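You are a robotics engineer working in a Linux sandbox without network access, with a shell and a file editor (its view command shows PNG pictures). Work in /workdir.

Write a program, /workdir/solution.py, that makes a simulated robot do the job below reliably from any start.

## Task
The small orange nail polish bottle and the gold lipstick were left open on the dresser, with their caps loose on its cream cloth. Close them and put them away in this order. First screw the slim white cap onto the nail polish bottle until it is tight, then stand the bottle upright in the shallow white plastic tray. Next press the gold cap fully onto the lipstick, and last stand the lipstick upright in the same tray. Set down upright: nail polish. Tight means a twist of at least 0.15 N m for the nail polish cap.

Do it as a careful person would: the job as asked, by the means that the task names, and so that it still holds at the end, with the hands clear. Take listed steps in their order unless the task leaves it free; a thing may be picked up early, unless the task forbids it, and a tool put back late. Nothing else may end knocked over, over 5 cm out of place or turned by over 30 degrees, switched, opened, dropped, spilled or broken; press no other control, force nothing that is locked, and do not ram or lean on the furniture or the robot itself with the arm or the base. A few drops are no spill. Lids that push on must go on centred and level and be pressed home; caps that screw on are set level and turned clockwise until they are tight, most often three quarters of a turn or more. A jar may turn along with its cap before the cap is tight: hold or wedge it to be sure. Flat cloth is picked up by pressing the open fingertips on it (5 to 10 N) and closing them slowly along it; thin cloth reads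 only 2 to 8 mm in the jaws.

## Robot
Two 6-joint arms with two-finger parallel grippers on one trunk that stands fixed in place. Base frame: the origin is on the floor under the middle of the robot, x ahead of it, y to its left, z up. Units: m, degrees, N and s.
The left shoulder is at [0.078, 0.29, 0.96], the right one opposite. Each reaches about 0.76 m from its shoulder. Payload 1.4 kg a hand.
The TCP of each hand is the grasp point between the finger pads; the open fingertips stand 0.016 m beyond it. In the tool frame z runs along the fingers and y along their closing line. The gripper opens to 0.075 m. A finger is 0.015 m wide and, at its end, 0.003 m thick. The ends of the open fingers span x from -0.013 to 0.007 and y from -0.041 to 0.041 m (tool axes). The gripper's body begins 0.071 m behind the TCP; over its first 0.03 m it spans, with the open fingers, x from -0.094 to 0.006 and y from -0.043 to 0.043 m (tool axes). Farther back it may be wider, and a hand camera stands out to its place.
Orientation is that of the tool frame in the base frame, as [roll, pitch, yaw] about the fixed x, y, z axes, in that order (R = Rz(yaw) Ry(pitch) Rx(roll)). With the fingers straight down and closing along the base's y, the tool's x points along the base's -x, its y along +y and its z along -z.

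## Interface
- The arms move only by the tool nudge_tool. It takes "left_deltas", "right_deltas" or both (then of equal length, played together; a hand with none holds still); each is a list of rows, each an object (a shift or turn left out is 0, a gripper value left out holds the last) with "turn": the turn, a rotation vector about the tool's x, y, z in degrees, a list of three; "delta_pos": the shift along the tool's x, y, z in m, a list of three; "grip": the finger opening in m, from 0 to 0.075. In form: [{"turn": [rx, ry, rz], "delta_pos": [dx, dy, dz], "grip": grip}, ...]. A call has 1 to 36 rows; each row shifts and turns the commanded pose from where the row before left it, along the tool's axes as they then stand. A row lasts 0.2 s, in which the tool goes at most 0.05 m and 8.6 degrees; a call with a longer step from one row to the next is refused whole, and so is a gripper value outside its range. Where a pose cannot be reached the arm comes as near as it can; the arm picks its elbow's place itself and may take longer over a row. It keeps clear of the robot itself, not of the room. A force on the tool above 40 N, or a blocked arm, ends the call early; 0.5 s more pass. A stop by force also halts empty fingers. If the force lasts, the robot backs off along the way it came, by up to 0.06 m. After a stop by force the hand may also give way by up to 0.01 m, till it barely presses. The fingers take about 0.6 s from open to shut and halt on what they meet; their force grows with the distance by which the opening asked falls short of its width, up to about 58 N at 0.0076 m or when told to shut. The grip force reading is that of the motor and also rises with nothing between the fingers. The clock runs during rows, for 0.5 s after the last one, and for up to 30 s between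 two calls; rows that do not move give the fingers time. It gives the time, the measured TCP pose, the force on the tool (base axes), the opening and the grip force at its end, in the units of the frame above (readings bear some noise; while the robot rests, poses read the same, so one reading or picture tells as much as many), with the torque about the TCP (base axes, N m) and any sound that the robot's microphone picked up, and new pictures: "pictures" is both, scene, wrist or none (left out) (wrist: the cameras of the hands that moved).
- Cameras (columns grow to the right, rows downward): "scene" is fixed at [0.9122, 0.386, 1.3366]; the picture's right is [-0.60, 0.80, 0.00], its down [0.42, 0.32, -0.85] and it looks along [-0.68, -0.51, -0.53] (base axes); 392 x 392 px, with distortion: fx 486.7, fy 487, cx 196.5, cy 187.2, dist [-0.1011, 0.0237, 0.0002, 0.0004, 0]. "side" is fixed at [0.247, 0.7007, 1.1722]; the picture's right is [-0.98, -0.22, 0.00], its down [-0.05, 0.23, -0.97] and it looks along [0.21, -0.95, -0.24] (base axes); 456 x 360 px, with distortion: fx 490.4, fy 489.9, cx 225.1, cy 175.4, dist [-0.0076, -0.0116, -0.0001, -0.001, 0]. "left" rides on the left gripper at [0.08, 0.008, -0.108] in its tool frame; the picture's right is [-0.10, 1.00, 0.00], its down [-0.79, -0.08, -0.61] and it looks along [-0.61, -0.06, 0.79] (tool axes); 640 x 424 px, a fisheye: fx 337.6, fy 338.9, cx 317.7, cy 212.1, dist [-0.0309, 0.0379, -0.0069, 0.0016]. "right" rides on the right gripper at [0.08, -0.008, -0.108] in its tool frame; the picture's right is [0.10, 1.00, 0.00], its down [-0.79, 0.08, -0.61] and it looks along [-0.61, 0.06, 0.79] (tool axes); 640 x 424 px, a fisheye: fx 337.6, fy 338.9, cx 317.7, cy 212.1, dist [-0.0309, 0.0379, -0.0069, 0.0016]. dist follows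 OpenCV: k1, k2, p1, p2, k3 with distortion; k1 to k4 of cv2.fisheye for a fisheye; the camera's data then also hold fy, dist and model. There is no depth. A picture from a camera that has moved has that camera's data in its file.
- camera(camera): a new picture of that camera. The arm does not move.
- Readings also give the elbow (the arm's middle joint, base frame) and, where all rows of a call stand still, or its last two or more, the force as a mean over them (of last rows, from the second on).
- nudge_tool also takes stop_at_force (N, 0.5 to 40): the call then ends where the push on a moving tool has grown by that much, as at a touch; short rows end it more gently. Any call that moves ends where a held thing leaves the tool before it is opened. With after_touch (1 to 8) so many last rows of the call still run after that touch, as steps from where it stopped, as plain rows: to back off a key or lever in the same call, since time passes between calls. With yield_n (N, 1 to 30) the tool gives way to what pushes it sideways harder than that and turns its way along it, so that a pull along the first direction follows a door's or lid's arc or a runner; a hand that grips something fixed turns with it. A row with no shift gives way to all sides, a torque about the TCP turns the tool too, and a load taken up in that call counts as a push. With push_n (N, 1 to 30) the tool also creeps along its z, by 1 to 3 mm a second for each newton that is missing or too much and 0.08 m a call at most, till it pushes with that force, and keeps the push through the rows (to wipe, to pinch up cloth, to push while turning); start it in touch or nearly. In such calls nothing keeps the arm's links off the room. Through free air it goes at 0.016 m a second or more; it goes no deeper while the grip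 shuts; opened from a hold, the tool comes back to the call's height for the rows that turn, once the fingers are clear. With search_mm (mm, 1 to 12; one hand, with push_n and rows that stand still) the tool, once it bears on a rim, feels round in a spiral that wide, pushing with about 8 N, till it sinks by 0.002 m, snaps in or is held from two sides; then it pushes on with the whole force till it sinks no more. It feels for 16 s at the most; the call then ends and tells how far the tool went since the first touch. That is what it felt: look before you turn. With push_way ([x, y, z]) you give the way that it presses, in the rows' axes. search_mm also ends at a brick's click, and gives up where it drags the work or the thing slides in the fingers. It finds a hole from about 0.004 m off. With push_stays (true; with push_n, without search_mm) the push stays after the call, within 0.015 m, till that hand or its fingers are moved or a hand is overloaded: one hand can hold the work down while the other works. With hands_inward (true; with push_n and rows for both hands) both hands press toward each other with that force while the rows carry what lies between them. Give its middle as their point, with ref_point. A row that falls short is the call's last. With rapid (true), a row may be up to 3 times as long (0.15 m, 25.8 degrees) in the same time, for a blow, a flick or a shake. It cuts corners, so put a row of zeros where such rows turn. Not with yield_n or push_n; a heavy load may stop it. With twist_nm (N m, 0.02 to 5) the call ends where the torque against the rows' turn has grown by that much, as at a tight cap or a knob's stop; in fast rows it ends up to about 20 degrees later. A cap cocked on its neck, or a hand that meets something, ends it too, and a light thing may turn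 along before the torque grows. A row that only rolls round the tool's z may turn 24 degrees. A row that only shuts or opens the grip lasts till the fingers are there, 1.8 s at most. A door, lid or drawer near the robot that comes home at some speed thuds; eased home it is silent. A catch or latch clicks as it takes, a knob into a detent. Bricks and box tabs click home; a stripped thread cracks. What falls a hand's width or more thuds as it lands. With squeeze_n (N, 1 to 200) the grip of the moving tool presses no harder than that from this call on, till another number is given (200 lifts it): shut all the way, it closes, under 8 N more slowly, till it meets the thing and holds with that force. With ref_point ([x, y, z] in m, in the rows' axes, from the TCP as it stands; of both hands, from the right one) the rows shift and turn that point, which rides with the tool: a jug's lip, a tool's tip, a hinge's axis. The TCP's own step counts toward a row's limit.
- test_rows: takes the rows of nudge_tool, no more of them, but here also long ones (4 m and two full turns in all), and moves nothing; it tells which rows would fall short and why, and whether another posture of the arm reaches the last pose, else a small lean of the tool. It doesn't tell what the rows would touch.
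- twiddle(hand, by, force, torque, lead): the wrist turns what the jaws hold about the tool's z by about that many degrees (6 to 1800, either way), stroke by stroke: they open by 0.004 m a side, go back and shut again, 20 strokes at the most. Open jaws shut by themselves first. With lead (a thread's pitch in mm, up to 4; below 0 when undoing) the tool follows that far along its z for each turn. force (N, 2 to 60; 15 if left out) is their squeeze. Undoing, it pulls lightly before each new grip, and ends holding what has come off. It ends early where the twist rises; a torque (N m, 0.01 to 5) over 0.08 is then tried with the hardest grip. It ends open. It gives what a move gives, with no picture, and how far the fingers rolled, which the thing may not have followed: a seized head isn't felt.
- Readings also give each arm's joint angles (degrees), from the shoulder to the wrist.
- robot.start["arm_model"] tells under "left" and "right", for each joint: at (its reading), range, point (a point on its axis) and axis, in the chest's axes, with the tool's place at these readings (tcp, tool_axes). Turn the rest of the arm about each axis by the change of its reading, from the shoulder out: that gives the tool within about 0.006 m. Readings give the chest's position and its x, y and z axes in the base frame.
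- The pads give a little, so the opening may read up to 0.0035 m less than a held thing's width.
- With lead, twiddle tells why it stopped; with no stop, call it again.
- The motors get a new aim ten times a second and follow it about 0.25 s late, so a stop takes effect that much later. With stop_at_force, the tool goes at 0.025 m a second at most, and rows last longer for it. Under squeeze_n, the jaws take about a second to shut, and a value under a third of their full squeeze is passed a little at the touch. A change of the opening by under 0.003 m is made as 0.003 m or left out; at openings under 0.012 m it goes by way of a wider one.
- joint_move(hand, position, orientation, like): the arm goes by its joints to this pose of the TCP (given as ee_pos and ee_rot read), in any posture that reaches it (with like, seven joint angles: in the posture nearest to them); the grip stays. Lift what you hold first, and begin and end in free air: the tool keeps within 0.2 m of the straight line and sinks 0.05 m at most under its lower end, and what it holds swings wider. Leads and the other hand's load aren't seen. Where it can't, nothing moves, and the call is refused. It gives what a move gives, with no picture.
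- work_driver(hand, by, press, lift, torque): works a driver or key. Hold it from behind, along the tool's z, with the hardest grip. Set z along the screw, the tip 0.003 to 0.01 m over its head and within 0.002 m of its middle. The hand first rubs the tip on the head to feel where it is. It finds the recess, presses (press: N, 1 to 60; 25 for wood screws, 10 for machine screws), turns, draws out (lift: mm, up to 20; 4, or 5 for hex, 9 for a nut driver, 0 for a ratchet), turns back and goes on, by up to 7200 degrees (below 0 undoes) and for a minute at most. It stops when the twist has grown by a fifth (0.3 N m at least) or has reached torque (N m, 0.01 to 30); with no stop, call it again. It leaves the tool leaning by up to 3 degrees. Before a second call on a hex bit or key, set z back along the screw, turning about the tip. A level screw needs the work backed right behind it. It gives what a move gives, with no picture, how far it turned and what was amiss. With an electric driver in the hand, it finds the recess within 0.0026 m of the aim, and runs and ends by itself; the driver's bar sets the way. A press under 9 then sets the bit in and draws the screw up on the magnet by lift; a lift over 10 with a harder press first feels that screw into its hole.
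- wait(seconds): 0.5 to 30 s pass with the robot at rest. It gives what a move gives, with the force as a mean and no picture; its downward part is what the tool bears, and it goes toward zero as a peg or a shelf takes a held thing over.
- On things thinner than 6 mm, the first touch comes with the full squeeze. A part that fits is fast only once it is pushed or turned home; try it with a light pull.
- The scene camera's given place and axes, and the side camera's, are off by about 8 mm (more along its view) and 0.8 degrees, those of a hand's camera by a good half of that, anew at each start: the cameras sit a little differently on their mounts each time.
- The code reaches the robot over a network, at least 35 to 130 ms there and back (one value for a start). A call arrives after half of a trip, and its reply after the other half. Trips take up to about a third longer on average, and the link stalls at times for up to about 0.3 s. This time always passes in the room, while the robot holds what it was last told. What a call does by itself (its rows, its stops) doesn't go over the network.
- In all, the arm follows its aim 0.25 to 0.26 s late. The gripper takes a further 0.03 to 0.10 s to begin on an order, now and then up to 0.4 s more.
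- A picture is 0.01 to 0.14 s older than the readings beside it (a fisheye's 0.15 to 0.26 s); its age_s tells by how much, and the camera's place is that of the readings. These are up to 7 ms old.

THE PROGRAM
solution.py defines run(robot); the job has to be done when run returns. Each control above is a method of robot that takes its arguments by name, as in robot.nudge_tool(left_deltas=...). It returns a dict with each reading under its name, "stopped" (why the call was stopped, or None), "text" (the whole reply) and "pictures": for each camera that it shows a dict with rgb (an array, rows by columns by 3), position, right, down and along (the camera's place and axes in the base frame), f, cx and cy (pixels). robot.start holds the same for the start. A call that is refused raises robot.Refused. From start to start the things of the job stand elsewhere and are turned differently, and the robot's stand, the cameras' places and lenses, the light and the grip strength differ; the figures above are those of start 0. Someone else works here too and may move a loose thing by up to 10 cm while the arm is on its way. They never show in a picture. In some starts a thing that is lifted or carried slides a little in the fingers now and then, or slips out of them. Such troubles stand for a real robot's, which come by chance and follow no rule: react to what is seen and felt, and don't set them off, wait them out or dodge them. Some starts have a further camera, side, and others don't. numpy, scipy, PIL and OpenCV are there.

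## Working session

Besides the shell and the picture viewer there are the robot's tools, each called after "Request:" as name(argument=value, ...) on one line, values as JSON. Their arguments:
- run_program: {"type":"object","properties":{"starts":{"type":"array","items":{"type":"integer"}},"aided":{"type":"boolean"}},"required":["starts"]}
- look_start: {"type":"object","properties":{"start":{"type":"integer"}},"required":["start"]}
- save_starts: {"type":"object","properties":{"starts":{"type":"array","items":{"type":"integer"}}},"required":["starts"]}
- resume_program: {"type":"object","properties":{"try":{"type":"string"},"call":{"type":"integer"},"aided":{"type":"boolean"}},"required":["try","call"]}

Start 0 reads:
t: 0.0
left_ee_pos: [0.2996, 0.1448, 1.0242]
left_ee_rot: [-179.5, 0.1, 179.9]
left_ft_force: [0.1, -0.5, 0.3]
left_torque: [0.02, 0.01, 0.0]
left_width: 0.075
left_grip_force: 0.1
left_joint angles: [28.5, 11.8, 0.0, 81.4, 86.5, 89.6, 28.4]
left_elbow: [0.125, 0.2651, 1.2181]
right_ee_pos: [0.2522, -0.1042, 1.0234]
right_ee_rot: [-179.1, -0.3, -179.7]
right_ft_force: [0.1, 0.6, -0.6]
right_torque: [0.02, -0.02, -0.02]
right_width: 0.075
right_grip_force: 0.0
right_joint angles: [40.0, 9.0, 0.0, 85.0, 86.7, 90.5, 39.7]
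right_elbow: [0.107, -0.2599, 1.221]
chest position: [-0.0001, 0.0002, 0.9601]
chest axes: [[1.0, 0.0, 0.0], [0.0, 1.0, 0.0], [0.0, 0.0, 1.0]]
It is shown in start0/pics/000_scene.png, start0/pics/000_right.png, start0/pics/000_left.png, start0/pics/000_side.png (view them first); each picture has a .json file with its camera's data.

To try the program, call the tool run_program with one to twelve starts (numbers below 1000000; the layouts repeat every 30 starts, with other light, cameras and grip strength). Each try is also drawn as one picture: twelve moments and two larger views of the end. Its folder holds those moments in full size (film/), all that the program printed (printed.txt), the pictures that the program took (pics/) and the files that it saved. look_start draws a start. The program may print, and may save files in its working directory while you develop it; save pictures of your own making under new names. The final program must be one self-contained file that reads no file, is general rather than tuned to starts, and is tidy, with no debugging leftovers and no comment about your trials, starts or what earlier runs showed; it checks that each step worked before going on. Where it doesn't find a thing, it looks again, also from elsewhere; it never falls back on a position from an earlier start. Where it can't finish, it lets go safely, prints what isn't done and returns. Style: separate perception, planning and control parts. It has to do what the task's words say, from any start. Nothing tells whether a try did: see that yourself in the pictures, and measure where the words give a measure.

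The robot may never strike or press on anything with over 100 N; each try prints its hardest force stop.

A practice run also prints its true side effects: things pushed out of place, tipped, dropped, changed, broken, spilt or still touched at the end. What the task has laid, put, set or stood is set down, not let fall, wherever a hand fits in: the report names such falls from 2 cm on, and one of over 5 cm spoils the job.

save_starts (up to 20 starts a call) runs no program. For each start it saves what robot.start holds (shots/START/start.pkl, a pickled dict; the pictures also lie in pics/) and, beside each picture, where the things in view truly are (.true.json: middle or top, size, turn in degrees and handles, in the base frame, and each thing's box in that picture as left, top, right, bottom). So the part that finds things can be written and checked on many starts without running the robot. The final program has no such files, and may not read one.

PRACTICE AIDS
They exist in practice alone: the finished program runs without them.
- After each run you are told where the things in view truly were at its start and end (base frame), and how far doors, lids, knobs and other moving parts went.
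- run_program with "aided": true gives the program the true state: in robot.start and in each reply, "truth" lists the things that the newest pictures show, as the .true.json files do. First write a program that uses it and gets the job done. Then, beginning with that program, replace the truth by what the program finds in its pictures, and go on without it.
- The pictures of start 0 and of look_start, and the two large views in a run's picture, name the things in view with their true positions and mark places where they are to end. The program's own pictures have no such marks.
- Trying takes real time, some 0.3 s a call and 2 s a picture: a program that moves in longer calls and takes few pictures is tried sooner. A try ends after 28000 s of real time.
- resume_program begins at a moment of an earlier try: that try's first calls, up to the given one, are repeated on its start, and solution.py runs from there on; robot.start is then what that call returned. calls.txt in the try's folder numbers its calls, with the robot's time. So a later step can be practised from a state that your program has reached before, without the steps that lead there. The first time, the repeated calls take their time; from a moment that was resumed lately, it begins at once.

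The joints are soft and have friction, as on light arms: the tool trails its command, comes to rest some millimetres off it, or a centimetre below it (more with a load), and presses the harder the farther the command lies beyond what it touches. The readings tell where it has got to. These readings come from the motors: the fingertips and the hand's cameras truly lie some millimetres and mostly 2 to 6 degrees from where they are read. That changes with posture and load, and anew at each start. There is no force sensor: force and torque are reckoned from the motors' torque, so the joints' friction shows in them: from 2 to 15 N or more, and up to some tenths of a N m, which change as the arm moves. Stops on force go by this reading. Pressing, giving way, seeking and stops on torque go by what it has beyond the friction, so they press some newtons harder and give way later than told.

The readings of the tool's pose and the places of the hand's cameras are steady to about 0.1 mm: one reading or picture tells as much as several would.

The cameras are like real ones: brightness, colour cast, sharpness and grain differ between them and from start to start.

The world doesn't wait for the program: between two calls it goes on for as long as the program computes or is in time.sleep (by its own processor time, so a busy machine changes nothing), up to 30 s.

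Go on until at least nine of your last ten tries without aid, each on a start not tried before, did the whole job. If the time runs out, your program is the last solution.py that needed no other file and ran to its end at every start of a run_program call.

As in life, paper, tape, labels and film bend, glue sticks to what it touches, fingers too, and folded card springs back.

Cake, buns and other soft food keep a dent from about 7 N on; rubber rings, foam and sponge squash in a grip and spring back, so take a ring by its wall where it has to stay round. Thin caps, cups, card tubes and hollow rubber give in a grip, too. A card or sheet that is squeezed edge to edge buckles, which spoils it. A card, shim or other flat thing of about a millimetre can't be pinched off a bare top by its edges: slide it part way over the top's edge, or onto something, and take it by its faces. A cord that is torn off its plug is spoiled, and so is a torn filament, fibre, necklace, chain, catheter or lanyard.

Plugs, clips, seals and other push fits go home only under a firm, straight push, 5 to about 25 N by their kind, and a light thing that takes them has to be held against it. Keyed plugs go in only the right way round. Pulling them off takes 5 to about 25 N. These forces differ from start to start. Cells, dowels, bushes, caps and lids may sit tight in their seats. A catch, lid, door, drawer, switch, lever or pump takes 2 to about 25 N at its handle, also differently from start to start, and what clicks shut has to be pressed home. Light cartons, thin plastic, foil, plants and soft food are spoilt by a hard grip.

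```bash
cd /workdir; ls -laR . | head -50; nproc; free -g; python3 -c "import cv2, scipy, numpy; print(cv2.__version__, scipy.__version__, numpy.__version__)"; for f in start0/pics/*.json; do echo $f; cat $f; echo; done
```

```text
.:
total 16
drwxr-xr-x  4 agent agent 4096 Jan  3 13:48 .
drwxr-xr-x 22 root  root  4096 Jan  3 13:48 ..
drwxr-xr-x  2 agent agent 4096 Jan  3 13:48 pics
drwxr-xr-x  3 agent agent 4096 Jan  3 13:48 start0

./pics:
total 8
drwxr-xr-x 2 agent agent 4096 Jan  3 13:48 .
drwxr-xr-x 4 agent agent 4096 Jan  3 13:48 ..

./start0:
total 12
drwxr-xr-x 3 agent agent 4096 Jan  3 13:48 .
drwxr-xr-x 4 agent agent 4096 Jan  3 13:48 ..
drwxr-xr-x 2 agent agent 4096 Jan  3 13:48 pics

./start0/pics:
total 1264
drwxr-xr-x 2 agent agent   4096 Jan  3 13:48 .
drwxr-xr-x 3 agent agent   4096 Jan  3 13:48 ..
-rw-r--r-- 1 agent agent    277 Jan  1  1970 000_left.json
-rw-r--r-- 1 agent agent 344615 Jan  1  1970 000_left.png
-rw-r--r-- 1 agent agent    276 Jan  1  1970 000_right.json
-rw-r--r-- 1 agent agent 357145 Jan  1  1970 000_right.png
-rw-r--r-- 1 agent agent    274 Jan  1  1970 000_scene.json
-rw-r--r-- 1 agent agent 284351 Jan  1  1970 000_scene.png
-rw-r--r-- 1 agent agent    278 Jan  1  1970 000_side.json
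-rw-r--r-- 1 agent agent 272072 Jan  1  1970 000_side.png
2
               total        used        free      shared  buff/cache   available
Mem:               3           0           3           0           0           3
Swap:              0           0           0
4.12.0 1.16.1 2.3.5
start0/pics/000_left.json
{"position": [0.2187, 0.1538, 1.1322], "right": [0.1009, 0.9949, -0.0082], "down": [0.7866, -0.0748, 0.6129], "along": [0.6091, -0.0683, -0.7902], "f": 337.6, "cx": 317.7, "cy": 212.1, "fy": 338.9, "dist": [-0.0309, 0.0379, -0.0069, 0.0016], "model": "fisheye", "age_s": 0.186}
start0/pics/000_right.json
{"position": [0.1719, -0.1101, 1.1315], "right": [-0.1017, 0.9947, -0.0146], "down": [0.7899, 0.0896, 0.6068], "along": [0.6049, 0.0501, -0.7948], "f": 337.6, "cx": 317.7, "cy": 212.1, "fy": 338.9, "dist": [-0.0309, 0.0379, -0.0069, 0.0016], "model": "fisheye", "age_s": 0.21}
start0/pics/000_scene.json
{"position": [0.9122, 0.386, 1.3366], "right": [-0.6003, 0.7998, 0.0], "down": [0.4212, 0.3162, -0.8501], "along": [-0.6798, -0.5103, -0.5267], "f": 486.7, "cx": 196.5, "cy": 187.2, "fy": 487.0, "dist": [-0.1011, 0.0237, 0.0002, 0.0004, 0], "model": "radial", "age_s": 0.13}
start0/pics/000_side.json
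{"position": [0.247, 0.7007, 1.1722], "right": [-0.9759, -0.2181, 0.0], "down": [-0.0517, 0.2312, -0.9715], "along": [0.2119, -0.9482, -0.2369], "f": 490.4, "cx": 225.1, "cy": 175.4, "fy": 489.9, "dist": [-0.0076, -0.0116, -0.0001, -0.001, 0], "model": "radial", "age_s": 0.117}
```

View /workdir/start0/pics/000_scene.png

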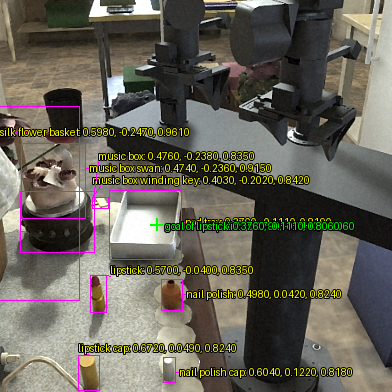

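View /workdir/start0/pics/000_right.png

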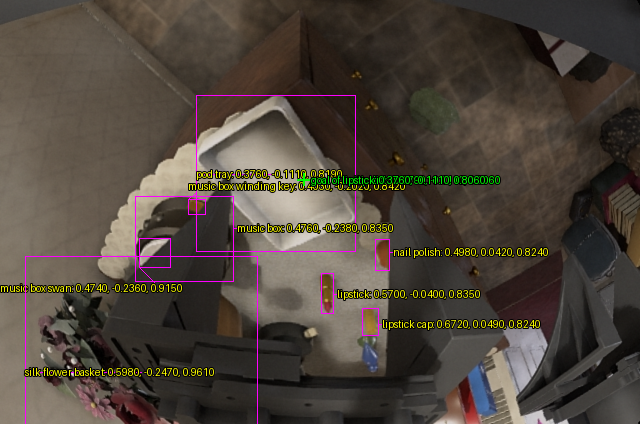

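View /workdir/start0/pics/000_left.png

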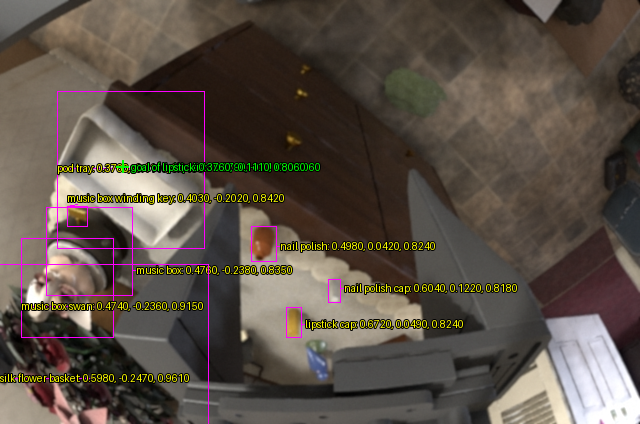

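View /workdir/start0/pics/000_side.png

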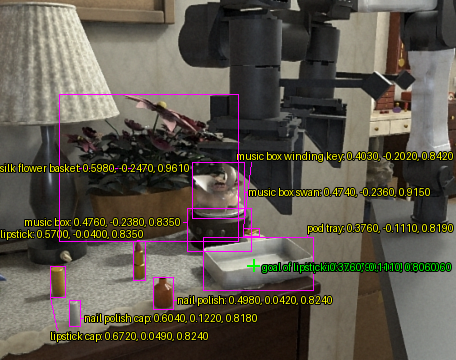

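Request:
save_starts(starts=[0,1,2,3,4,5,6,7,8,9,10,11,12,13,14,15,16,17,18,19])

```text
shots/0: start.pkl, pics/000_scene.true.json, pics/000_right.true.json, pics/000_left.true.json, pics/000_side.true.json
shots/1: start.pkl, pics/000_scene.true.json, pics/000_right.true.json, pics/000_left.true.json, pics/000_side.true.json
shots/2: start.pkl, pics/000_scene.true.json, pics/000_right.true.json, pics/000_left.true.json, pics/000_side.true.json
shots/3: start.pkl, pics/000_scene.true.json, pics/000_right.true.json, pics/000_left.true.json, pics/000_side.true.json
shots/4: start.pkl, pics/000_scene.true.json, pics/000_right.true.json, pics/000_left.true.json, pics/000_side.true.json
shots/5: start.pkl, pics/000_scene.true.json, pics/000_right.true.json, pics/000_left.true.json, pics/000_side.true.json
shots/6: start.pkl, pics/000_scene.true.json, pics/000_right.true.json, pics/000_left.true.json, pics/000_side.true.json
shots/7: start.pkl, pics/000_scene.true.json, pics/000_right.true.json, pics/000_left.true.json, pics/000_side.true.json
shots/8: start.pkl, pics/000_scene.true.json, pics/000_right.true.json, pics/000_left.true.json, pics/000_side.true.json
shots/9: start.pkl, pics/000_scene.true.json, pics/000_right.true.json, pics/000_left.true.json, pics/000_side.true.json
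shots/10: start.pkl, pics/000_scene.true.json, pics/000_right.true.json, pics/000_left.true.json, pics/000_side.true.json
shots/11: start.pkl, pics/000_scene.true.json, pics/000_right.true.json, pics/000_left.true.json, pics/000_side.true.json
shots/12: start.pkl, pics/000_scene.true.json, pics/000_right.true.json, pics/000_left.true.json, pics/000_side.true.json
shots/13: start.pkl, pics/000_scene.true.json, pics/000_right.true.json, pics/000_left.true.json, pics/000_side.true.json
shots/14: start.pkl, pics/000_scene.true.json, pics/000_right.true.json, pics/000_left.true.json, pics/000_side.true.json
shots/15: start.pkl, pics/000_scene.true.json, pics/000_right.true.json, pics/000_left.true.json, pics/000_side.true.json
shots/16: start.pkl, pics/000_scene.true.json, pics/000_right.true.json, pics/000_left.true.json, pics/000_side.true.json
shots/17: start.pkl, pics/000_scene.true.json, pics/000_right.true.json, pics/000_left.true.json, pics/000_side.true.json
shots/18: start.pkl, pics/000_scene.true.json, pics/000_right.true.json, pics/000_left.true.json, pics/000_side.true.json
shots/19: start.pkl, pics/000_scene.true.json, pics/000_right.true.json, pics/000_left.true.json, pics/000_side.true.json
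```

```bash
cd /workdir; ls -R shots/0; for f in shots/0/pics/*.true.json; do echo $f; cat $f; echo; done; python3 -c "
import pickle
s=pickle.load(open('shots/0/start.pkl','rb'))
for k,v in s.items():
    if k=='pictures':
        for c,p in v.items(): print(c,{a:(b if a!='rgb' else b.shape) for a,b in p.items()})
    else: print(k,':',v)
"
```

```text
shots/0:
pics
start.pkl

shots/0/pics:
000_left.json
000_left.png
000_left.true.json
000_right.json
000_right.png
000_right.true.json
000_scene.json
000_scene.png
000_scene.true.json
000_side.json
000_side.png
000_side.true.json
shots/0/pics/000_left.true.json
{"time_s": 0.0, "things": [{"name": "nail polish", "centre": [0.498, 0.042, 0.824], "size": [0.031, 0.029, 0.044], "yaw": 34.0, "tilt": 0, "foot_top_z": [0.802, 0.846], "box": [251, 226, 276, 261]}, {"name": "pod tray", "top": [0.376, -0.111, 0.806], "size": [0.164, 0.104], "yaw": -146.0}, {"name": "lipstick", "centre": [0.57, -0.04, 0.835], "size": [0.019, 0.019, 0.066], "yaw": -131.0, "tilt": 0, "foot_top_z": [0.802, 0.868]}, {"name": "pod tray", "centre": [0.376, -0.111, 0.819], "size": [0.17, 0.11, 0.035], "yaw": -146.0, "tilt": 0, "foot_top_z": [0.802, 0.837], "box": [57, 91, 204, 248]}, {"name": "music box winding key", "centre": [0.403, -0.202, 0.842], "handles": [[0.402, -0.201, 0.842]], "moves": "turns", "axis": [0.89, -0.45, 0.0], "pivot": [0.419, -0.21, 0.842], "now": -0.0, "shut_open": [0.0, 360.0], "box": [67, 206, 87, 226]}, {"name": "music box swan", "centre": [0.474, -0.236, 0.915], "moves": "turns", "axis": [0.0, 0.0, 1.0], "pivot": [0.476, -0.238, 0.872], "now": 0.1, "shut_open": [0.0, 360.0], "box": [21, 238, 113, 337]}, {"name": "music box", "centre": [0.476, -0.238, 0.835], "size": [0.124, 0.124, 0.066], "yaw": -117.0, "tilt": 0, "foot_top_z":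 [0.802, 0.868], "box": [46, 207, 132, 295]}, {"name": "nail polish cap", "centre": [0.604, 0.122, 0.818], "size": [0.016, 0.016, 0.034], "yaw": -47.0, "tilt": 0, "foot_top_z": [0.802, 0.835], "box": [328, 279, 340, 302]}, {"name": "lipstick cap", "centre": [0.672, 0.049, 0.824], "size": [0.02, 0.02, 0.046], "yaw": -47.0, "tilt": 0, "foot_top_z": [0.802, 0.847], "box": [286, 307, 301, 337]}, {"name": "silk flower basket", "centre": [0.598, -0.247, 0.961], "size": [0.287, 0.382, 0.32], "yaw": -47.0, "tilt": 0, "foot_top_z": [0.802, 1.121], "box": [-14, 264, 208, 492]}]}
shots/0/pics/000_right.true.json
{"time_s": 0.0, "things": [{"name": "nail polish", "centre": [0.498, 0.042, 0.824], "size": [0.031, 0.029, 0.044], "yaw": 34.0, "tilt": 0, "foot_top_z": [0.802, 0.846], "box": [375, 239, 389, 270]}, {"name": "pod tray", "top": [0.376, -0.111, 0.806], "size": [0.164, 0.104], "yaw": -146.0}, {"name": "lipstick", "centre": [0.57, -0.04, 0.835], "size": [0.019, 0.019, 0.066], "yaw": -131.0, "tilt": 0, "foot_top_z": [0.802, 0.868], "box": [321, 273, 333, 313]}, {"name": "pod tray", "centre": [0.376, -0.111, 0.819], "size": [0.17, 0.11, 0.035], "yaw": -146.0, "tilt": 0, "foot_top_z": [0.802, 0.837], "box": [196, 95, 355, 251]}, {"name": "music box winding key", "centre": [0.403, -0.202, 0.842], "handles": [[0.402, -0.201, 0.842]], "moves": "turns", "axis": [0.89, -0.45, 0.0], "pivot": [0.419, -0.21, 0.842], "now": -0.0, "shut_open": [0.0, 360.0], "box": [188, 199, 205, 214]}, {"name": "music box swan", "centre": [0.474, -0.236, 0.915], "moves": "turns", "axis": [0.0, 0.0, 1.0], "pivot": [0.476, -0.238, 0.872], "now": 0.1, "shut_open": [0.0, 360.0], "box": [139, 238, 170, 267]}, {"name": "music box", "centre": [0.476, -0.238, 0.835], "size": [0.124, 0.124, 0.066], "yaw": -117.0, "tilt":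 0, "foot_top_z": [0.802, 0.868], "box": [135, 196, 233, 281]}, {"name": "nail polish cap", "centre": [0.604, 0.122, 0.818], "size": [0.016, 0.016, 0.034], "yaw": -47.0, "tilt": 0, "foot_top_z": [0.802, 0.835]}, {"name": "lipstick cap", "centre": [0.672, 0.049, 0.824], "size": [0.02, 0.02, 0.046], "yaw": -47.0, "tilt": 0, "foot_top_z": [0.802, 0.847], "box": [362, 308, 378, 335]}, {"name": "silk flower basket", "centre": [0.598, -0.247, 0.961], "size": [0.287, 0.382, 0.32], "yaw": -47.0, "tilt": 0, "foot_top_z": [0.802, 1.121], "box": [25, 256, 257, 483]}]}
shots/0/pics/000_scene.true.json
{"time_s": 0.0, "things": [{"name": "nail polish", "centre": [0.498, 0.042, 0.824], "size": [0.031, 0.029, 0.044], "yaw": 34.0, "tilt": 0, "foot_top_z": [0.802, 0.846], "box": [161, 279, 182, 310]}, {"name": "pod tray", "top": [0.376, -0.111, 0.806], "size": [0.164, 0.104], "yaw": -146.0}, {"name": "lipstick", "centre": [0.57, -0.04, 0.835], "size": [0.019, 0.019, 0.066], "yaw": -131.0, "tilt": 0, "foot_top_z": [0.802, 0.868], "box": [90, 275, 106, 312]}, {"name": "pod tray", "centre": [0.376, -0.111, 0.819], "size": [0.17, 0.11, 0.035], "yaw": -146.0, "tilt": 0, "foot_top_z": [0.802, 0.837], "box": [109, 190, 181, 259]}, {"name": "music box winding key", "centre": [0.403, -0.202, 0.842], "handles": [[0.402, -0.201, 0.842]], "moves": "turns", "axis": [0.89, -0.45, 0.0], "pivot": [0.419, -0.21, 0.842], "now": -0.0, "shut_open": [0.0, 360.0], "box": [92, 197, 108, 208]}, {"name": "music box swan", "centre": [0.474, -0.236, 0.915], "moves": "turns", "axis": [0.0, 0.0, 1.0], "pivot": [0.476, -0.238, 0.872], "now": 0.1, "shut_open": [0.0, 360.0], "box": [21, 143, 85, 218]}, {"name": "music box", "centre": [0.476, -0.238, 0.835], "size": [0.124, 0.124, 0.066], "yaw": -117.0, "tilt": 0, "foot_top_z":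 [0.802, 0.868], "box": [20, 191, 94, 252]}, {"name": "nail polish cap", "centre": [0.604, 0.122, 0.818], "size": [0.016, 0.016, 0.034], "yaw": -47.0, "tilt": 0, "foot_top_z": [0.802, 0.835], "box": [163, 357, 175, 382]}, {"name": "lipstick cap", "centre": [0.672, 0.049, 0.824], "size": [0.02, 0.02, 0.046], "yaw": -47.0, "tilt": 0, "foot_top_z": [0.802, 0.847], "box": [78, 355, 99, 390]}, {"name": "silk flower basket", "centre": [0.598, -0.247, 0.961], "size": [0.287, 0.382, 0.32], "yaw": -47.0, "tilt": 0, "foot_top_z": [0.802, 1.121], "box": [-11, 106, 79, 300]}]}
shots/0/pics/000_side.true.json
{"time_s": 0.0, "things": [{"name": "nail polish", "centre": [0.498, 0.042, 0.824], "size": [0.031, 0.029, 0.044], "yaw": 34.0, "tilt": 0, "foot_top_z": [0.802, 0.846], "box": [153, 277, 173, 309]}, {"name": "pod tray", "top": [0.376, -0.111, 0.806], "size": [0.164, 0.104], "yaw": -146.0}, {"name": "lipstick", "centre": [0.57, -0.04, 0.835], "size": [0.019, 0.019, 0.066], "yaw": -131.0, "tilt": 0, "foot_top_z": [0.802, 0.868], "box": [133, 241, 145, 280]}, {"name": "pod tray", "centre": [0.376, -0.111, 0.819], "size": [0.17, 0.11, 0.035], "yaw": -146.0, "tilt": 0, "foot_top_z": [0.802, 0.837], "box": [203, 237, 313, 290]}, {"name": "music box winding key", "centre": [0.403, -0.202, 0.842], "handles": [[0.402, -0.201, 0.842]], "moves": "turns", "axis": [0.89, -0.45, 0.0], "pivot": [0.419, -0.21, 0.842], "now": -0.0, "shut_open": [0.0, 360.0], "box": [243, 228, 259, 236]}, {"name": "music box swan", "centre": [0.474, -0.236, 0.915], "moves": "turns", "axis": [0.0, 0.0, 1.0], "pivot": [0.476, -0.238, 0.872], "now": 0.1, "shut_open": [0.0, 360.0], "box": [192, 162, 244, 218]}, {"name": "music box", "centre": [0.476, -0.238, 0.835], "size": [0.124, 0.124, 0.066], "yaw": -117.0, "tilt":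 0, "foot_top_z": [0.802, 0.868], "box": [187, 208, 251, 251]}, {"name": "nail polish cap", "centre": [0.604, 0.122, 0.818], "size": [0.016, 0.016, 0.034], "yaw": -47.0, "tilt": 0, "foot_top_z": [0.802, 0.835], "box": [69, 300, 80, 326]}, {"name": "lipstick cap", "centre": [0.672, 0.049, 0.824], "size": [0.02, 0.02, 0.046], "yaw": -47.0, "tilt": 0, "foot_top_z": [0.802, 0.847], "box": [50, 266, 65, 297]}, {"name": "silk flower basket", "centre": [0.598, -0.247, 0.961], "size": [0.287, 0.382, 0.32], "yaw": -47.0, "tilt": 0, "foot_top_z": [0.802, 1.121], "box": [59, 94, 238, 241]}]}
stopped : None
text : t: 0.0
left_ee_pos: [0.2996, 0.1448, 1.0242]
left_ee_rot: [-179.5, 0.1, 179.9]
left_ft_force: [0.1, -0.5, 0.3]
left_torque: [0.02, 0.01, 0.0]
left_width: 0.075
left_grip_force: 0.1
left_joint angles: [28.5, 11.8, 0.0, 81.4, 86.5, 89.6, 28.4]
left_elbow: [0.125, 0.2651, 1.2181]
right_ee_pos: [0.2522, -0.1042, 1.0234]
right_ee_rot: [-179.1, -0.3, -179.7]
right_ft_force: [0.1, 0.6, -0.6]
right_torque: [0.02, -0.02, -0.02]
right_width: 0.075
right_grip_force: 0.0
right_joint angles: [40.0, 9.0, 0.0, 85.0, 86.7, 90.5, 39.7]
right_elbow: [0.107, -0.2599, 1.221]
chest position: [-0.0001, 0.0002, 0.9601]
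chest axes: [[1.0, 0.0, 0.0], [0.0, 1.0, 0.0], [0.0, 0.0, 1.0]]
t : 0.0
left_ee_pos : [0.2996, 0.1448, 1.0242]
left_ee_rot : [-179.5, 0.1, 179.9]
left_ft_force : [0.1, -0.5, 0.3]
left_torque : [0.02, 0.01, 0.0]
left_width : 0.075
left_grip_force : 0.1
left_joint angles : [28.5, 11.8, 0.0, 81.4, 86.5, 89.6, 28.4]
left_elbow : [0.125, 0.2651, 1.2181]
right_ee_pos : [0.2522, -0.1042, 1.0234]
right_ee_rot : [-179.1, -0.3, -179.7]
right_ft_force : [0.1, 0.6, -0.6]
right_torque : [0.02, -0.02, -0.02]
right_width : 0.075
right_grip_force : 0.0
right_joint angles : [40.0, 9.0, 0.0, 85.0, 86.7, 90.5, 39.7]
right_elbow : [0.107, -0.2599, 1.221]
chest position : [-0.0001, 0.0002, 0.9601]
chest axes : [[1.0, 0.0, 0.0], [0.0, 1.0, 0.0], [0.0, 0.0, 1.0]]
scene {'position': array([0.9122, 0.386 , 1.3366]), 'right': array([-0.6003,  0.7998,  0.    ]), 'down': array([ 0.4212,  0.3162, -0.8501]), 'along': array([-0.6798, -0.5103, -0.5267]), 'f': 486.7, 'cx': 196.5, 'cy': 187.2, 'fy': 487.0, 'dist': array([-0.1011,  0.0237,  0.0002,  0.0004,  0.    ]), 'model': 'radial', 'age_s': 0.13, 'rgb': (392, 392, 3)}
right {'position': array([ 0.1719, -0.1101,  1.1315]), 'right': array([-0.1017,  0.9947, -0.0146]), 'down': array([0.7899, 0.0896, 0.6068]), 'along': array([ 0.6049,  0.0501, -0.7948]), 'f': 337.6, 'cx': 317.7, 'cy': 212.1, 'fy': 338.9, 'dist': array([-0.0309,  0.0379, -0.0069,  0.0016]), 'model': 'fisheye', 'age_s': 0.21, 'rgb': (424, 640, 3)}
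left {'position': array([0.2187, 0.1538, 1.1322]), 'right': array([ 0.1009,  0.9949, -0.0082]), 'down': array([ 0.7866, -0.0748,  0.6129]), 'along': array([ 0.6091, -0.0683, -0.7902]), 'f': 337.6, 'cx': 317.7, 'cy': 212.1, 'fy': 338.9, 'dist': array([-0.0309,  0.0379, -0.0069,  0.0016]), 'model': 'fisheye', 'age_s': 0.186, 'rgb': (424, 640, 3)}
side {'position': array([0.247 , 0.7007, 1.1722]), 'right': array([-0.9759, -0.2181,  0.    ]), 'down': array([-0.0517,  0.2312, -0.9715]), 'along': array([ 0.2119, -0.9482, -0.2369]), 'f': 490.4, 'cx': 225.1, 'cy': 175.4, 'fy': 489.9, 'dist': array([-0.0076, -0.0116, -0.0001, -0.001 ,  0.    ]), 'model': 'radial', 'age_s': 0.117, 'rgb': (360, 456, 3)}
arm_model : {'left': {'at': [28.51, 11.83, 0.0, 81.38, 86.53, 89.63, 28.37], 'range': [[-148.0, 173.0], [-88.0, 118.0], [0.0, 0.0], [2.0, 175.0], [-88.0, 88.0], [2.0, 178.0], [-118.0, 118.0]], 'point': [[0.06, 0.3, -0.0409], [0.0776, 0.2904, 0.0], [0.0776, 0.2904, 0.0], [0.1251, 0.2646, 0.2584], [0.343, 0.1463, 0.3046], [0.378, 0.1273, 0.2308], [0.3434, 0.1458, 0.1953]], 'axis': [[0.0, 0.0, -1.0], [0.4773, 0.8788, 0.0], [0.0, 0.0, 0.0], [0.4773, 0.8788, 0.0], [0.4773, 0.8788, 0.0], [0.8788, -0.4772, 0.0046], [-0.001, 0.0079, 1.0]], 'slides': [False, False, False, False, False, False, False], 'tcp': [0.2995, 0.1449, 0.0643], 'tool_axes': [[-1.0, 0.0023, -0.001], [0.0023, 1.0, -0.0079], [0.001, -0.0079, -1.0]]}, 'right': {'at': [39.98, 9.04, 0.0, 84.99, 86.72, 90.49, 39.69], 'range': [[-148.0, 173.0], [-88.0, 118.0], [0.0, 0.0], [2.0, 175.0], [-88.0, 88.0], [2.0, 178.0], [-118.0, 118.0]], 'point': [[0.06, -0.3, -0.0409], [0.0753, -0.2871, 0.0], [0.0753, -0.2871, 0.0], [0.1071, -0.2605, 0.2607], [0.2976, -0.1007, 0.3033], [0.3271, -0.076, 0.2288], [0.2967, -0.1019, 0.1941]], 'axis': [[0.0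, 0.0, 1.0], [-0.6425, 0.7662, 0.0], [0.0, 0.0, 0.0], [-0.6425, 0.7662, 0.0], [-0.6425, 0.7662, 0.0], [-0.7662, -0.6425, 0.0131], [-0.0045, -0.0149, -0.9999]], 'slides': [False, False, False, False, False, False, False], 'tcp': [0.2521, -0.1041, 0.0633], 'tool_axes': [[-1.0, -0.0051, 0.0046], [-0.0051, 0.9999, -0.0149], [-0.0045, -0.0149, -0.9999]]}}
```

Request:
save_starts(starts=[20,21,22,23,24,25,26,27,28,29,30,31,32,33,34,35,36,37,38,39])

```text
shots/20: start.pkl, pics/000_scene.true.json, pics/000_right.true.json, pics/000_left.true.json, pics/000_side.true.json
shots/21: start.pkl, pics/000_scene.true.json, pics/000_right.true.json, pics/000_left.true.json, pics/000_side.true.json
shots/22: start.pkl, pics/000_scene.true.json, pics/000_right.true.json, pics/000_left.true.json, pics/000_side.true.json
shots/23: start.pkl, pics/000_scene.true.json, pics/000_right.true.json, pics/000_left.true.json, pics/000_side.true.json
shots/24: start.pkl, pics/000_scene.true.json, pics/000_right.true.json, pics/000_left.true.json, pics/000_side.true.json
shots/25: start.pkl, pics/000_scene.true.json, pics/000_right.true.json, pics/000_left.true.json, pics/000_side.true.json
shots/26: start.pkl, pics/000_scene.true.json, pics/000_right.true.json, pics/000_left.true.json, pics/000_side.true.json
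shots/27: start.pkl, pics/000_scene.true.json, pics/000_right.true.json, pics/000_left.true.json, pics/000_side.true.json
shots/28: start.pkl, pics/000_scene.true.json, pics/000_right.true.json, pics/000_left.true.json, pics/000_side.true.json
shots/29: start.pkl, pics/000_scene.true.json, pics/000_right.true.json, pics/000_left.true.json, pics/000_side.true.json
shots/30: start.pkl, pics/000_scene.true.json, pics/000_right.true.json, pics/000_left.true.json, pics/000_side.true.json
shots/31: start.pkl, pics/000_scene.true.json, pics/000_right.true.json, pics/000_left.true.json, pics/000_side.true.json
shots/32: start.pkl, pics/000_scene.true.json, pics/000_right.true.json, pics/000_left.true.json, pics/000_side.true.json
shots/33: start.pkl, pics/000_scene.true.json, pics/000_right.true.json, pics/000_left.true.json, pics/000_side.true.json
shots/34: start.pkl, pics/000_scene.true.json, pics/000_right.true.json, pics/000_left.true.json, pics/000_side.true.json
shots/35: start.pkl, pics/000_scene.true.json, pics/000_right.true.json, pics/000_left.true.json, pics/000_side.true.json
shots/36: start.pkl, pics/000_scene.true.json, pics/000_right.true.json, pics/000_left.true.json, pics/000_side.true.json
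shots/37: start.pkl, pics/000_scene.true.json, pics/000_right.true.json, pics/000_left.true.json, pics/000_side.true.json
shots/38: start.pkl, pics/000_scene.true.json, pics/000_right.true.json, pics/000_left.true.json, pics/000_side.true.json
shots/39: start.pkl, pics/000_scene.true.json, pics/000_right.true.json, pics/000_left.true.json, pics/000_side.true.json
```

```bash
cd /workdir; cat > lay.py <<'E'
import json,glob,pickle,numpy as np
def truth(s):
    d={}
    for f in glob.glob(f'shots/{s}/pics/*.true.json'):
        for t in json.load(open(f))['things']:
            n=t['name']+('_top' if 'top' in t else '')
            d[n]=t
    return d
if __name__=='__main__':
  for s in range(40):
    d=truth(s); st=pickle.load(open(f'shots/{s}/start.pkl','rb'))
    print(s,list(st['pictures']),st['left_ee_pos'],st['right_ee_pos'],st['chest position'])
    for n,t in d.items():
        if 'moves' in t: continue
        print('    ',n,t.get('centre',t.get('top')),t.get('size'),t.get('yaw'),t.get('tilt'),t.get('foot_top_z'))
E
python3 lay.py | head -150
```

```text
0 ['scene', 'right', 'left', 'side'] [0.2996, 0.1448, 1.0242] [0.2522, -0.1042, 1.0234] [-0.0001, 0.0002, 0.9601]
     nail polish [0.498, 0.042, 0.824] [0.031, 0.029, 0.044] 34.0 0 [0.802, 0.846]
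     pod tray_top [0.376, -0.111, 0.806] [0.164, 0.104] -146.0 None None
     lipstick [0.57, -0.04, 0.835] [0.019, 0.019, 0.066] -131.0 0 [0.802, 0.868]
     pod tray [0.376, -0.111, 0.819] [0.17, 0.11, 0.035] -146.0 0 [0.802, 0.837]
     music box [0.476, -0.238, 0.835] [0.124, 0.124, 0.066] -117.0 0 [0.802, 0.868]
     nail polish cap [0.604, 0.122, 0.818] [0.016, 0.016, 0.034] -47.0 0 [0.802, 0.835]
     lipstick cap [0.672, 0.049, 0.824] [0.02, 0.02, 0.046] -47.0 0 [0.802, 0.847]
     silk flower basket [0.598, -0.247, 0.961] [0.287, 0.382, 0.32] -47.0 0 [0.802, 1.121]
1 ['scene', 'right', 'left', 'side'] [0.2608, 0.0761, 1.0244] [0.2892, -0.1648, 1.0238] [-0.0001, 0.0001, 0.9599]
     nail polish [0.477, -0.027, 0.824] [0.031, 0.029, 0.044] 153.0 0 [0.802, 0.846]
     pod tray_top [0.383, -0.135, 0.806] [0.164, 0.104] 42.0 None None
     lipstick [0.569, -0.102, 0.835] [0.019, 0.019, 0.066] -48.0 0 [0.802, 0.868]
     pod tray [0.383, -0.135, 0.819] [0.17, 0.11, 0.035] 42.0 0 [0.802, 0.837]
     music box [0.457, -0.276, 0.835] [0.124, 0.124, 0.066] -118.0 0 [0.802, 0.868]
     silk flower basket [0.58, -0.288, 0.961] [0.287, 0.382, 0.32] -48.0 0 [0.802, 1.121]
     nail polish cap [0.593, 0.081, 0.818] [0.016, 0.016, 0.034] -48.0 0 [0.802, 0.835]
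     lipstick cap [0.66, 0.007, 0.824] [0.02, 0.02, 0.046] -48.0 0 [0.802, 0.847]
2 ['scene', 'right', 'left', 'side'] [0.2941, 0.1602, 1.0243] [0.2636, -0.0651, 1.0234] [0.0, -0.0001, 0.96]
     nail polish [0.519, 0.122, 0.824] [0.031, 0.029, 0.044] -22.0 0 [0.802, 0.846]
     pod tray_top [0.444, -0.028, 0.806] [0.164, 0.104] 51.0 None None
     lipstick [0.575, 0.016, 0.835] [0.019, 0.019, 0.066] 19.0 0 [0.802, 0.868]
     pod tray [0.444, -0.028, 0.819] [0.17, 0.11, 0.035] 51.0 0 [0.802, 0.837]
     music box [0.538, -0.157, 0.835] [0.124, 0.124, 0.066] -109.0 0 [0.802, 0.868]
     nail polish cap [0.619, 0.217, 0.818] [0.016, 0.016, 0.034] -39.0 0 [0.802, 0.835]
     lipstick cap [0.696, 0.154, 0.824] [0.02, 0.02, 0.046] -39.0 0 [0.802, 0.847]
3 ['scene', 'right', 'left', 'side'] [0.2606, 0.0787, 1.0245] [0.2754, -0.1872, 1.0236] [0.0, 0.0001, 0.9602]
     nail polish [0.468, -0.054, 0.824] [0.031, 0.029, 0.044] 11.0 0 [0.802, 0.846]
     pod tray_top [0.378, -0.152, 0.806] [0.164, 0.104] 39.0 None None
     lipstick [0.566, -0.13, 0.835] [0.019, 0.019, 0.066] -51.0 0 [0.802, 0.868]
     pod tray [0.378, -0.152, 0.819] [0.17, 0.11, 0.035] 39.0 0 [0.802, 0.837]
     music box [0.444, -0.298, 0.835] [0.124, 0.124, 0.066] -121.0 0 [0.802, 0.868]
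     silk flower basket [0.566, -0.316, 0.961] [0.287, 0.382, 0.32] -51.0 0 [0.802, 1.121]
     nail polish cap [0.599, 0.051, 0.818] [0.016, 0.016, 0.034] -51.0 0 [0.802, 0.835]
4 ['scene', 'right', 'left', 'side'] [0.2889, 0.1655, 1.0238] [0.2518, -0.1024, 1.0237] [0.0, -0.0, 0.9599]
     nail polish [0.47, 0.039, 0.824] [0.031, 0.029, 0.044] 7.0 0 [0.802, 0.846]
     pod tray_top [0.4, -0.075, 0.806] [0.164, 0.104] 48.0 None None
     lipstick [0.581, -0.021, 0.835] [0.019, 0.019, 0.066] -42.0 0 [0.802, 0.868]
     pod tray [0.4, -0.075, 0.819] [0.17, 0.11, 0.035] 48.0 0 [0.802, 0.837]
     music box [0.489, -0.207, 0.835] [0.124, 0.124, 0.066] -112.0 0 [0.802, 0.868]
     nail polish cap [0.584, 0.163, 0.818] [0.016, 0.016, 0.034] -42.0 0 [0.802, 0.835]
     lipstick cap [0.659, 0.097, 0.824] [0.02, 0.02, 0.046] -42.0 0 [0.802, 0.847]
     silk flower basket [0.612, -0.205, 0.961] [0.287, 0.382, 0.32] -42.0 0 [0.802, 1.121]
5 ['scene', 'right', 'left', 'side'] [0.2997, 0.1436, 1.0244] [0.296, -0.1519, 1.024] [0.0001, 0.0001, 0.9599]
     nail polish [0.475, 0.013, 0.824] [0.031, 0.029, 0.044] -119.0 0 [0.802, 0.846]
     pod tray_top [0.38, -0.104, 0.806] [0.164, 0.104] 39.0 None None
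     lipstick [0.544, -0.068, 0.835] [0.019, 0.019, 0.066] 141.0 0 [0.802, 0.868]
     pod tray [0.38, -0.104, 0.819] [0.17, 0.11, 0.035] 39.0 0 [0.802, 0.837]
     music box [0.447, -0.25, 0.835] [0.124, 0.124, 0.066] -121.0 0 [0.802, 0.868]
     silk flower basket [0.568, -0.268, 0.961] [0.287, 0.382, 0.32] -51.0 0 [0.802, 1.121]
     nail polish cap [0.602, 0.099, 0.818] [0.016, 0.016, 0.034] -51.0 0 [0.802, 0.835]
     lipstick cap [0.664, 0.022, 0.824] [0.02, 0.02, 0.046] -51.0 0 [0.802, 0.847]
6 ['scene', 'right', 'left', 'side'] [0.2636, 0.0661, 1.0244] [0.2965, -0.1608, 1.0271] [0.0001, -0.0, 0.9599]
     nail polish [0.474, -0.018, 0.824] [0.031, 0.029, 0.044] 49.0 0 [0.802, 0.846]
     pod tray_top [0.402, -0.145, 0.806] [0.164, 0.104] 43.0 None None
     lipstick [0.572, -0.072, 0.835] [0.019, 0.019, 0.066] 108.0 0 [0.802, 0.868]
     pod tray [0.402, -0.145, 0.819] [0.17, 0.11, 0.035] 43.0 0 [0.802, 0.837]
     music box [0.479, -0.285, 0.835] [0.124, 0.124, 0.066] -117.0 0 [0.802, 0.868]
     silk flower basket [0.602, -0.293, 0.961] [0.287, 0.382, 0.32] -47.0 0 [0.802, 1.121]
     nail polish cap [0.605, 0.076, 0.818] [0.016, 0.016, 0.034] -47.0 0 [0.802, 0.835]
7 ['scene', 'right', 'left', 'side'] [0.2418, 0.481, 1.0217] [0.2596, -0.0862, 1.0234] [0.0001, -0.0002, 0.96]
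     nail polish [0.504, 0.094, 0.824] [0.031, 0.029, 0.044] -174.0 0 [0.802, 0.846]
     pod tray_top [0.388, -0.049, 0.806] [0.164, 0.104] 48.0 None None
     lipstick [0.532, 0.001, 0.835] [0.019, 0.019, 0.066] 139.0 0 [0.802, 0.868]
     pod tray [0.388, -0.049, 0.819] [0.17, 0.11, 0.035] 48.0 0 [0.802, 0.837]
     music box [0.477, -0.182, 0.835] [0.124, 0.124, 0.066] -112.0 0 [0.802, 0.868]
     silk flower basket [0.6, -0.18, 0.961] [0.287, 0.382, 0.32] -42.0 0 [0.802, 1.121]
8 ['scene', 'right', 'left', 'side'] [0.2968, 0.1539, 1.0235] [0.2613, -0.0827, 1.0234] [0.0001, 0.0002, 0.9601]
     nail polish [0.525, 0.06, 0.824] [0.031, 0.029, 0.044] -152.0 0 [0.802, 0.846]
     pod tray_top [0.371, -0.064, 0.806] [0.164, 0.104] 40.0 None None
     lipstick [0.553, -0.025, 0.835] [0.019, 0.019, 0.066] 119.0 0 [0.802, 0.868]
     pod tray [0.371, -0.064, 0.819] [0.17, 0.11, 0.035] 40.0 0 [0.802, 0.837]
     music box [0.468, -0.201, 0.835] [0.124, 0.124, 0.066] -120.0 0 [0.802, 0.868]
     nail polish cap [0.618, 0.151, 0.818] [0.016, 0.016, 0.034] -50.0 0 [0.802, 0.835]
     silk flower basket [0.59, -0.217, 0.961] [0.287, 0.382, 0.32] -50.0 0 [0.802, 1.121]
     lipstick cap [0.681, 0.074, 0.824] [0.02, 0.02, 0.046] -50.0 0 [0.802, 0.847]
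9 ['scene', 'right', 'left', 'side'] [0.2914, 0.1651, 1.0257] [0.2485, -0.1095, 1.0234] [0.0, -0.0001, 0.9602]
     nail polish [0.49, 0.057, 0.824] [0.031, 0.029, 0.044] 22.0 0 [0.802, 0.846]
     pod tray_top [0.407, -0.062, 0.806] [0.164, 0.104] 50.0 None None
     lipstick [0.586, -0.004, 0.835] [0.019, 0.019, 0.066] -40.0 0 [0.802, 0.868]
     pod tray [0.407, -0.062, 0.819] [0.17, 0.11, 0.035] 50.0 0 [0.802, 0.837]
     music box [0.5, -0.192, 0.835] [0.124, 0.124, 0.066] -110.0 0 [0.802, 0.868]
     nail polish cap [0.584, 0.181, 0.818] [0.016, 0.016, 0.034] -40.0 0 [0.802, 0.835]
     lipstick cap [0.66, 0.117, 0.824] [0.02, 0.02, 0.046] -40.0 0 [0.802, 0.847]
     silk flower basket [0.623, -0.186, 0.961] [0.287, 0.382, 0.32] -40.0 0 [0.802, 1.121]
10 ['scene', 'right', 'left', 'side'] [0.2478, 0.1135, 1.0236] [0.2485, -0.1093, 1.0235] [0.0002, -0.0001, 0.96]
     nail polish [0.493, 0.047, 0.824] [0.031, 0.029, 0.044] 39.0 0 [0.802, 0.846]
     pod tray_top [0.4, -0.107, 0.806] [0.164, 0.104] 50.0 None None
     lipstick [0.556, -0.04, 0.835] [0.019, 0.019, 0.066] -54.0 0 [0.802, 0.868]
     pod tray [0.4, -0.107, 0.819] [0.17, 0.11, 0.035] 50.0 0 [0.802, 0.837]
     music box [0.493, -0.237, 0.835] [0.124, 0.124, 0.066] -110.0 0 [0.802, 0.868]
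     nail polish cap [0.576, 0.136, 0.818] [0.016, 0.016, 0.034] -40.0 0 [0.802, 0.835]
11 ['scene', 'right', 'left', 'side'] [0.3004, 0.149, 1.0237] [0.2579, -0.0911, 1.0233] [0.0001, 0.0002, 0.96]
     nail polish [0.522, 0.093, 0.824] [0.031, 0.029, 0.044] -176.0 0 [0.802, 0.846]
     pod tray_top [0.393, -0.037, 0.806] [0.164, 0.104] 48.0 None None
     lipstick [0.574, 0.015, 0.835] [0.019, 0.019, 0.066] -42.0 0 [0.802, 0.868]
     pod tray [0.393, -0.037, 0.819] [0.17, 0.11, 0.035] 48.0 0 [0.802, 0.837]
     music box [0.481, -0.17, 0.835] [0.124, 0.124, 0.066] -112.0 0 [0.802, 0.868]
     nail polish cap [0.579, 0.199, 0.818] [0.016, 0.016, 0.034] -42.0 0 [0.802, 0.835]
     lipstick cap [0.653, 0.132, 0.824] [0.02, 0.02, 0.046] -42.0 0 [0.802, 0.847]
     silk flower basket [0.604, -0.169, 0.961] [0.287, 0.382, 0.32] -42.0 0 [0.802, 1.121]
12 ['scene', 'right', 'left', 'side'] [0.2583, 0.0857, 1.0246] [0.2841, -0.1734, 1.0237] [0.0002, 0.0001, 0.96]
     nail polish [0.475, -0.058, 0.824] [0.031, 0.029, 0.044] 153.0 0 [0.802, 0.846]
     pod tray_top [0.384, -0.169, 0.806] [0.164, 0.104] 40.0 None None
     lipstick [0.571, -0.143, 0.835] [0.019, 0.019, 0.066] -50.0 0 [0.802, 0.868]
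     pod tray [0.384, -0.169, 0.819] [0.17, 0.11, 0.035] 40.0 0 [0.802, 0.837]
     music box [0.453, -0.313, 0.835] [0.124, 0.124, 0.066] -120.0 0 [0.802, 0.868]
     silk flower basket [0.575, -0.329, 0.961] [0.287, 0.382, 0.32] -50.0 0 [0.802, 1.121]
     nail polish cap [0.602, 0.039, 0.818] [0.016, 0.016, 0.034] -50.0 0 [0.802, 0.835]
     lipstick cap [0.666, -0.038, 0.824] [0.02, 0.02, 0.046] -50.0 0 [0.802, 0.847]
13 ['scene', 'right', 'left', 'side'] [0.2581, 0.0914, 1.0236] [0.2474, -0.1117, 1.0235] [0.0001, -0.0, 0.9602]
     nail polish [0.459, -0.013, 0.824] [0.031, 0.029, 0.044] -129.0 0 [0.802, 0.846]
     pod tray_top [0.398, -0.118, 0.806] [0.164, 0.104] 45.0 None None
     lipstick [0.582, -0.077, 0.835] [0.019, 0.019, 0.066] -45.0 0 [0.802, 0.868]
     pod tray [0.398, -0.118, 0.819] [0.17, 0.11, 0.035] 45.0 0 [0.802, 0.837]
     music box [0.479, -0.256, 0.835] [0.124, 0.124, 0.066] -115.0 0 [0.802, 0.868]
     nail polish cap [0.597, 0.107, 0.818] [0.016, 0.016, 0.034] -45.0 0 [0.802, 0.835]
14 ['scene', 'right', 'left', 'side'] [0.2592, 0.0879, 1.0236] [0.2519, -0.1077, 1.024] [-0.0001, -0.0001, 0.9601]
     nail polish [0.54, -0.01, 0.824] [0.031, 0.029, 0.044] 135.0 0 [0.802, 0.846]
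     pod tray_top [0.412, -0.127, 0.806] [0.164, 0.104] 44.0 None None
     lipstick [0.597, -0.089, 0.835] [0.019, 0.019, 0.066] -46.0 0 [0.802, 0.868]
     pod tray [0.412, -0.127, 0.819] [0.17, 0.11, 0.035] 44.0 0 [0.802, 0.837]
     music box [0.49, -0.266, 0.835] [0.124, 0.124, 0.066] -116.0 0 [0.802, 0.868]
     nail polish cap [0.616, 0.095, 0.818] [0.016, 0.016, 0.034] -46.0 0 [0.802, 0.835]
15 ['scene', 'right', 'left', 'side'] [0.2879, 0.1709, 1.0237] [0.2613, -0.0738, 1.0242] [-0.0001, -0.0, 0.9601]
     nail polish [0.483, 0.072, 0.824] [0.031, 0.029, 0.044] 8.0 0 [0.802, 0.846]
     pod tray_top [0.423, -0.043, 0.806] [0.164, 0.104] 47.0 None None
     lipstick [0.605, 0.007, 0.835] [0.019, 0.019, 0.066] -43.0 0 [0.802, 0.868]
     pod tray [0.423, -0.043, 0.819] [0.17, 0.11, 0.035] 47.0 0 [0.802, 0.837]
     music box [0.509, -0.177, 0.835] [0.124, 0.124, 0.066] -113.0 0 [0.802, 0.868]
     nail polish cap [0.612, 0.191, 0.818] [0.016, 0.016, 0.034] -43.0 0 [0.802, 0.835]
     silk flower basket [0.632, -0.177, 0.961] [0.287, 0.382, 0.32] -43.0 0 [0.802, 1.121]
     lipstick cap [0.685, 0.123, 0.824] [0.02, 0.02, 0.046] -43.0 0 [0.802, 0.847]
16 ['scene', 'right', 'left', 'side'] [0.293, 0.1571, 1.0241] [0.2579, -0.0932, 1.0241] [-0.0001, 0.0001, 0.9601]
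     nail polish [0.467, 0.05, 0.824] [0.031, 0.029, 0.044] 105.0 0 [0.802, 0.846]
     pod tray_top [0.362, -0.075, 0.806] [0.164, 0.104] -145.0 None None
     lipstick [0.568, -0.029, 0.835] [0.019, 0.019, 0.066] -50.0 0 [0.802, 0.868]
     pod tray [0.362, -0.075, 0.819] [0.17, 0.11, 0.035] -145.0 0 [0.802, 0.837]
     music box [0.452, -0.2, 0.835] [0.124, 0.124, 0.066] -120.0 0 [0.802, 0.868]
     nail polish cap [0.597, 0.153, 0.818] [0.016, 0.016, 0.034] -50.0 0 [0.802, 0.835]
     silk flower basket [0.574, -0.215, 0.961] [0.287, 0.382, 0.32] -50.0 0 [0.802, 1.121]
     lipstick cap [0.662, 0.077, 0.824] [0.02, 0.02, 0.046] -50.0 0 [0.802, 0.847]
17 ['scene', 'right', 'left', 'side'] [0.2492, 0.1075, 1.0236] [0.2962, -0.1543, 1.0238] [0.0002, 0.0, 0.96]
     nail polish [0.452, -0.013, 0.824] [0.031, 0.029, 0.044] 83.0 0 [0.802, 0.846]
     pod tray_top [0.365, -0.112, 0.806] [0.164, 0.104] 39.0 None None
     lipstick [0.553, -0.09, 0.835] [0.019, 0.019, 0.066] -51.0 0 [0.802, 0.868]
     pod tray [0.365, -0.112, 0.819] [0.17, 0.11, 0.035] 39.0 0 [0.802, 0.837]
     music box [0.431, -0.258, 0.835] [0.124, 0.124, 0.066] -121.0 0 [0.802, 0.868]
     silk flower basket [0.553, -0.276, 0.961] [0.287, 0.382, 0.32] -51.0 0 [0.802, 1.121]
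     nail polish cap [0.586, 0.092, 0.818] [0.016, 0.016, 0.034] -51.0 0 [0.802, 0.835]Traceback (most recent call last):
  File "/workdir/lay.py", line 15, in <module>
    print('    ',n,t.get('centre',t.get('top')),t.get('size'),t.get('yaw'),t.get('tilt'),t.get('foot_top_z'))
    ~~~~~^^^^^^^^^^^^^^^^^^^^^^^^^^^^^^^^^^^^^^^^^^^^^^^^^^^^^^^^^^^^^^^^^^^^^^^^^^^^^^^^^^^^^^^^^^^^^^^^^^^^
BrokenPipeError: [Errno 32] Broken pipe
```

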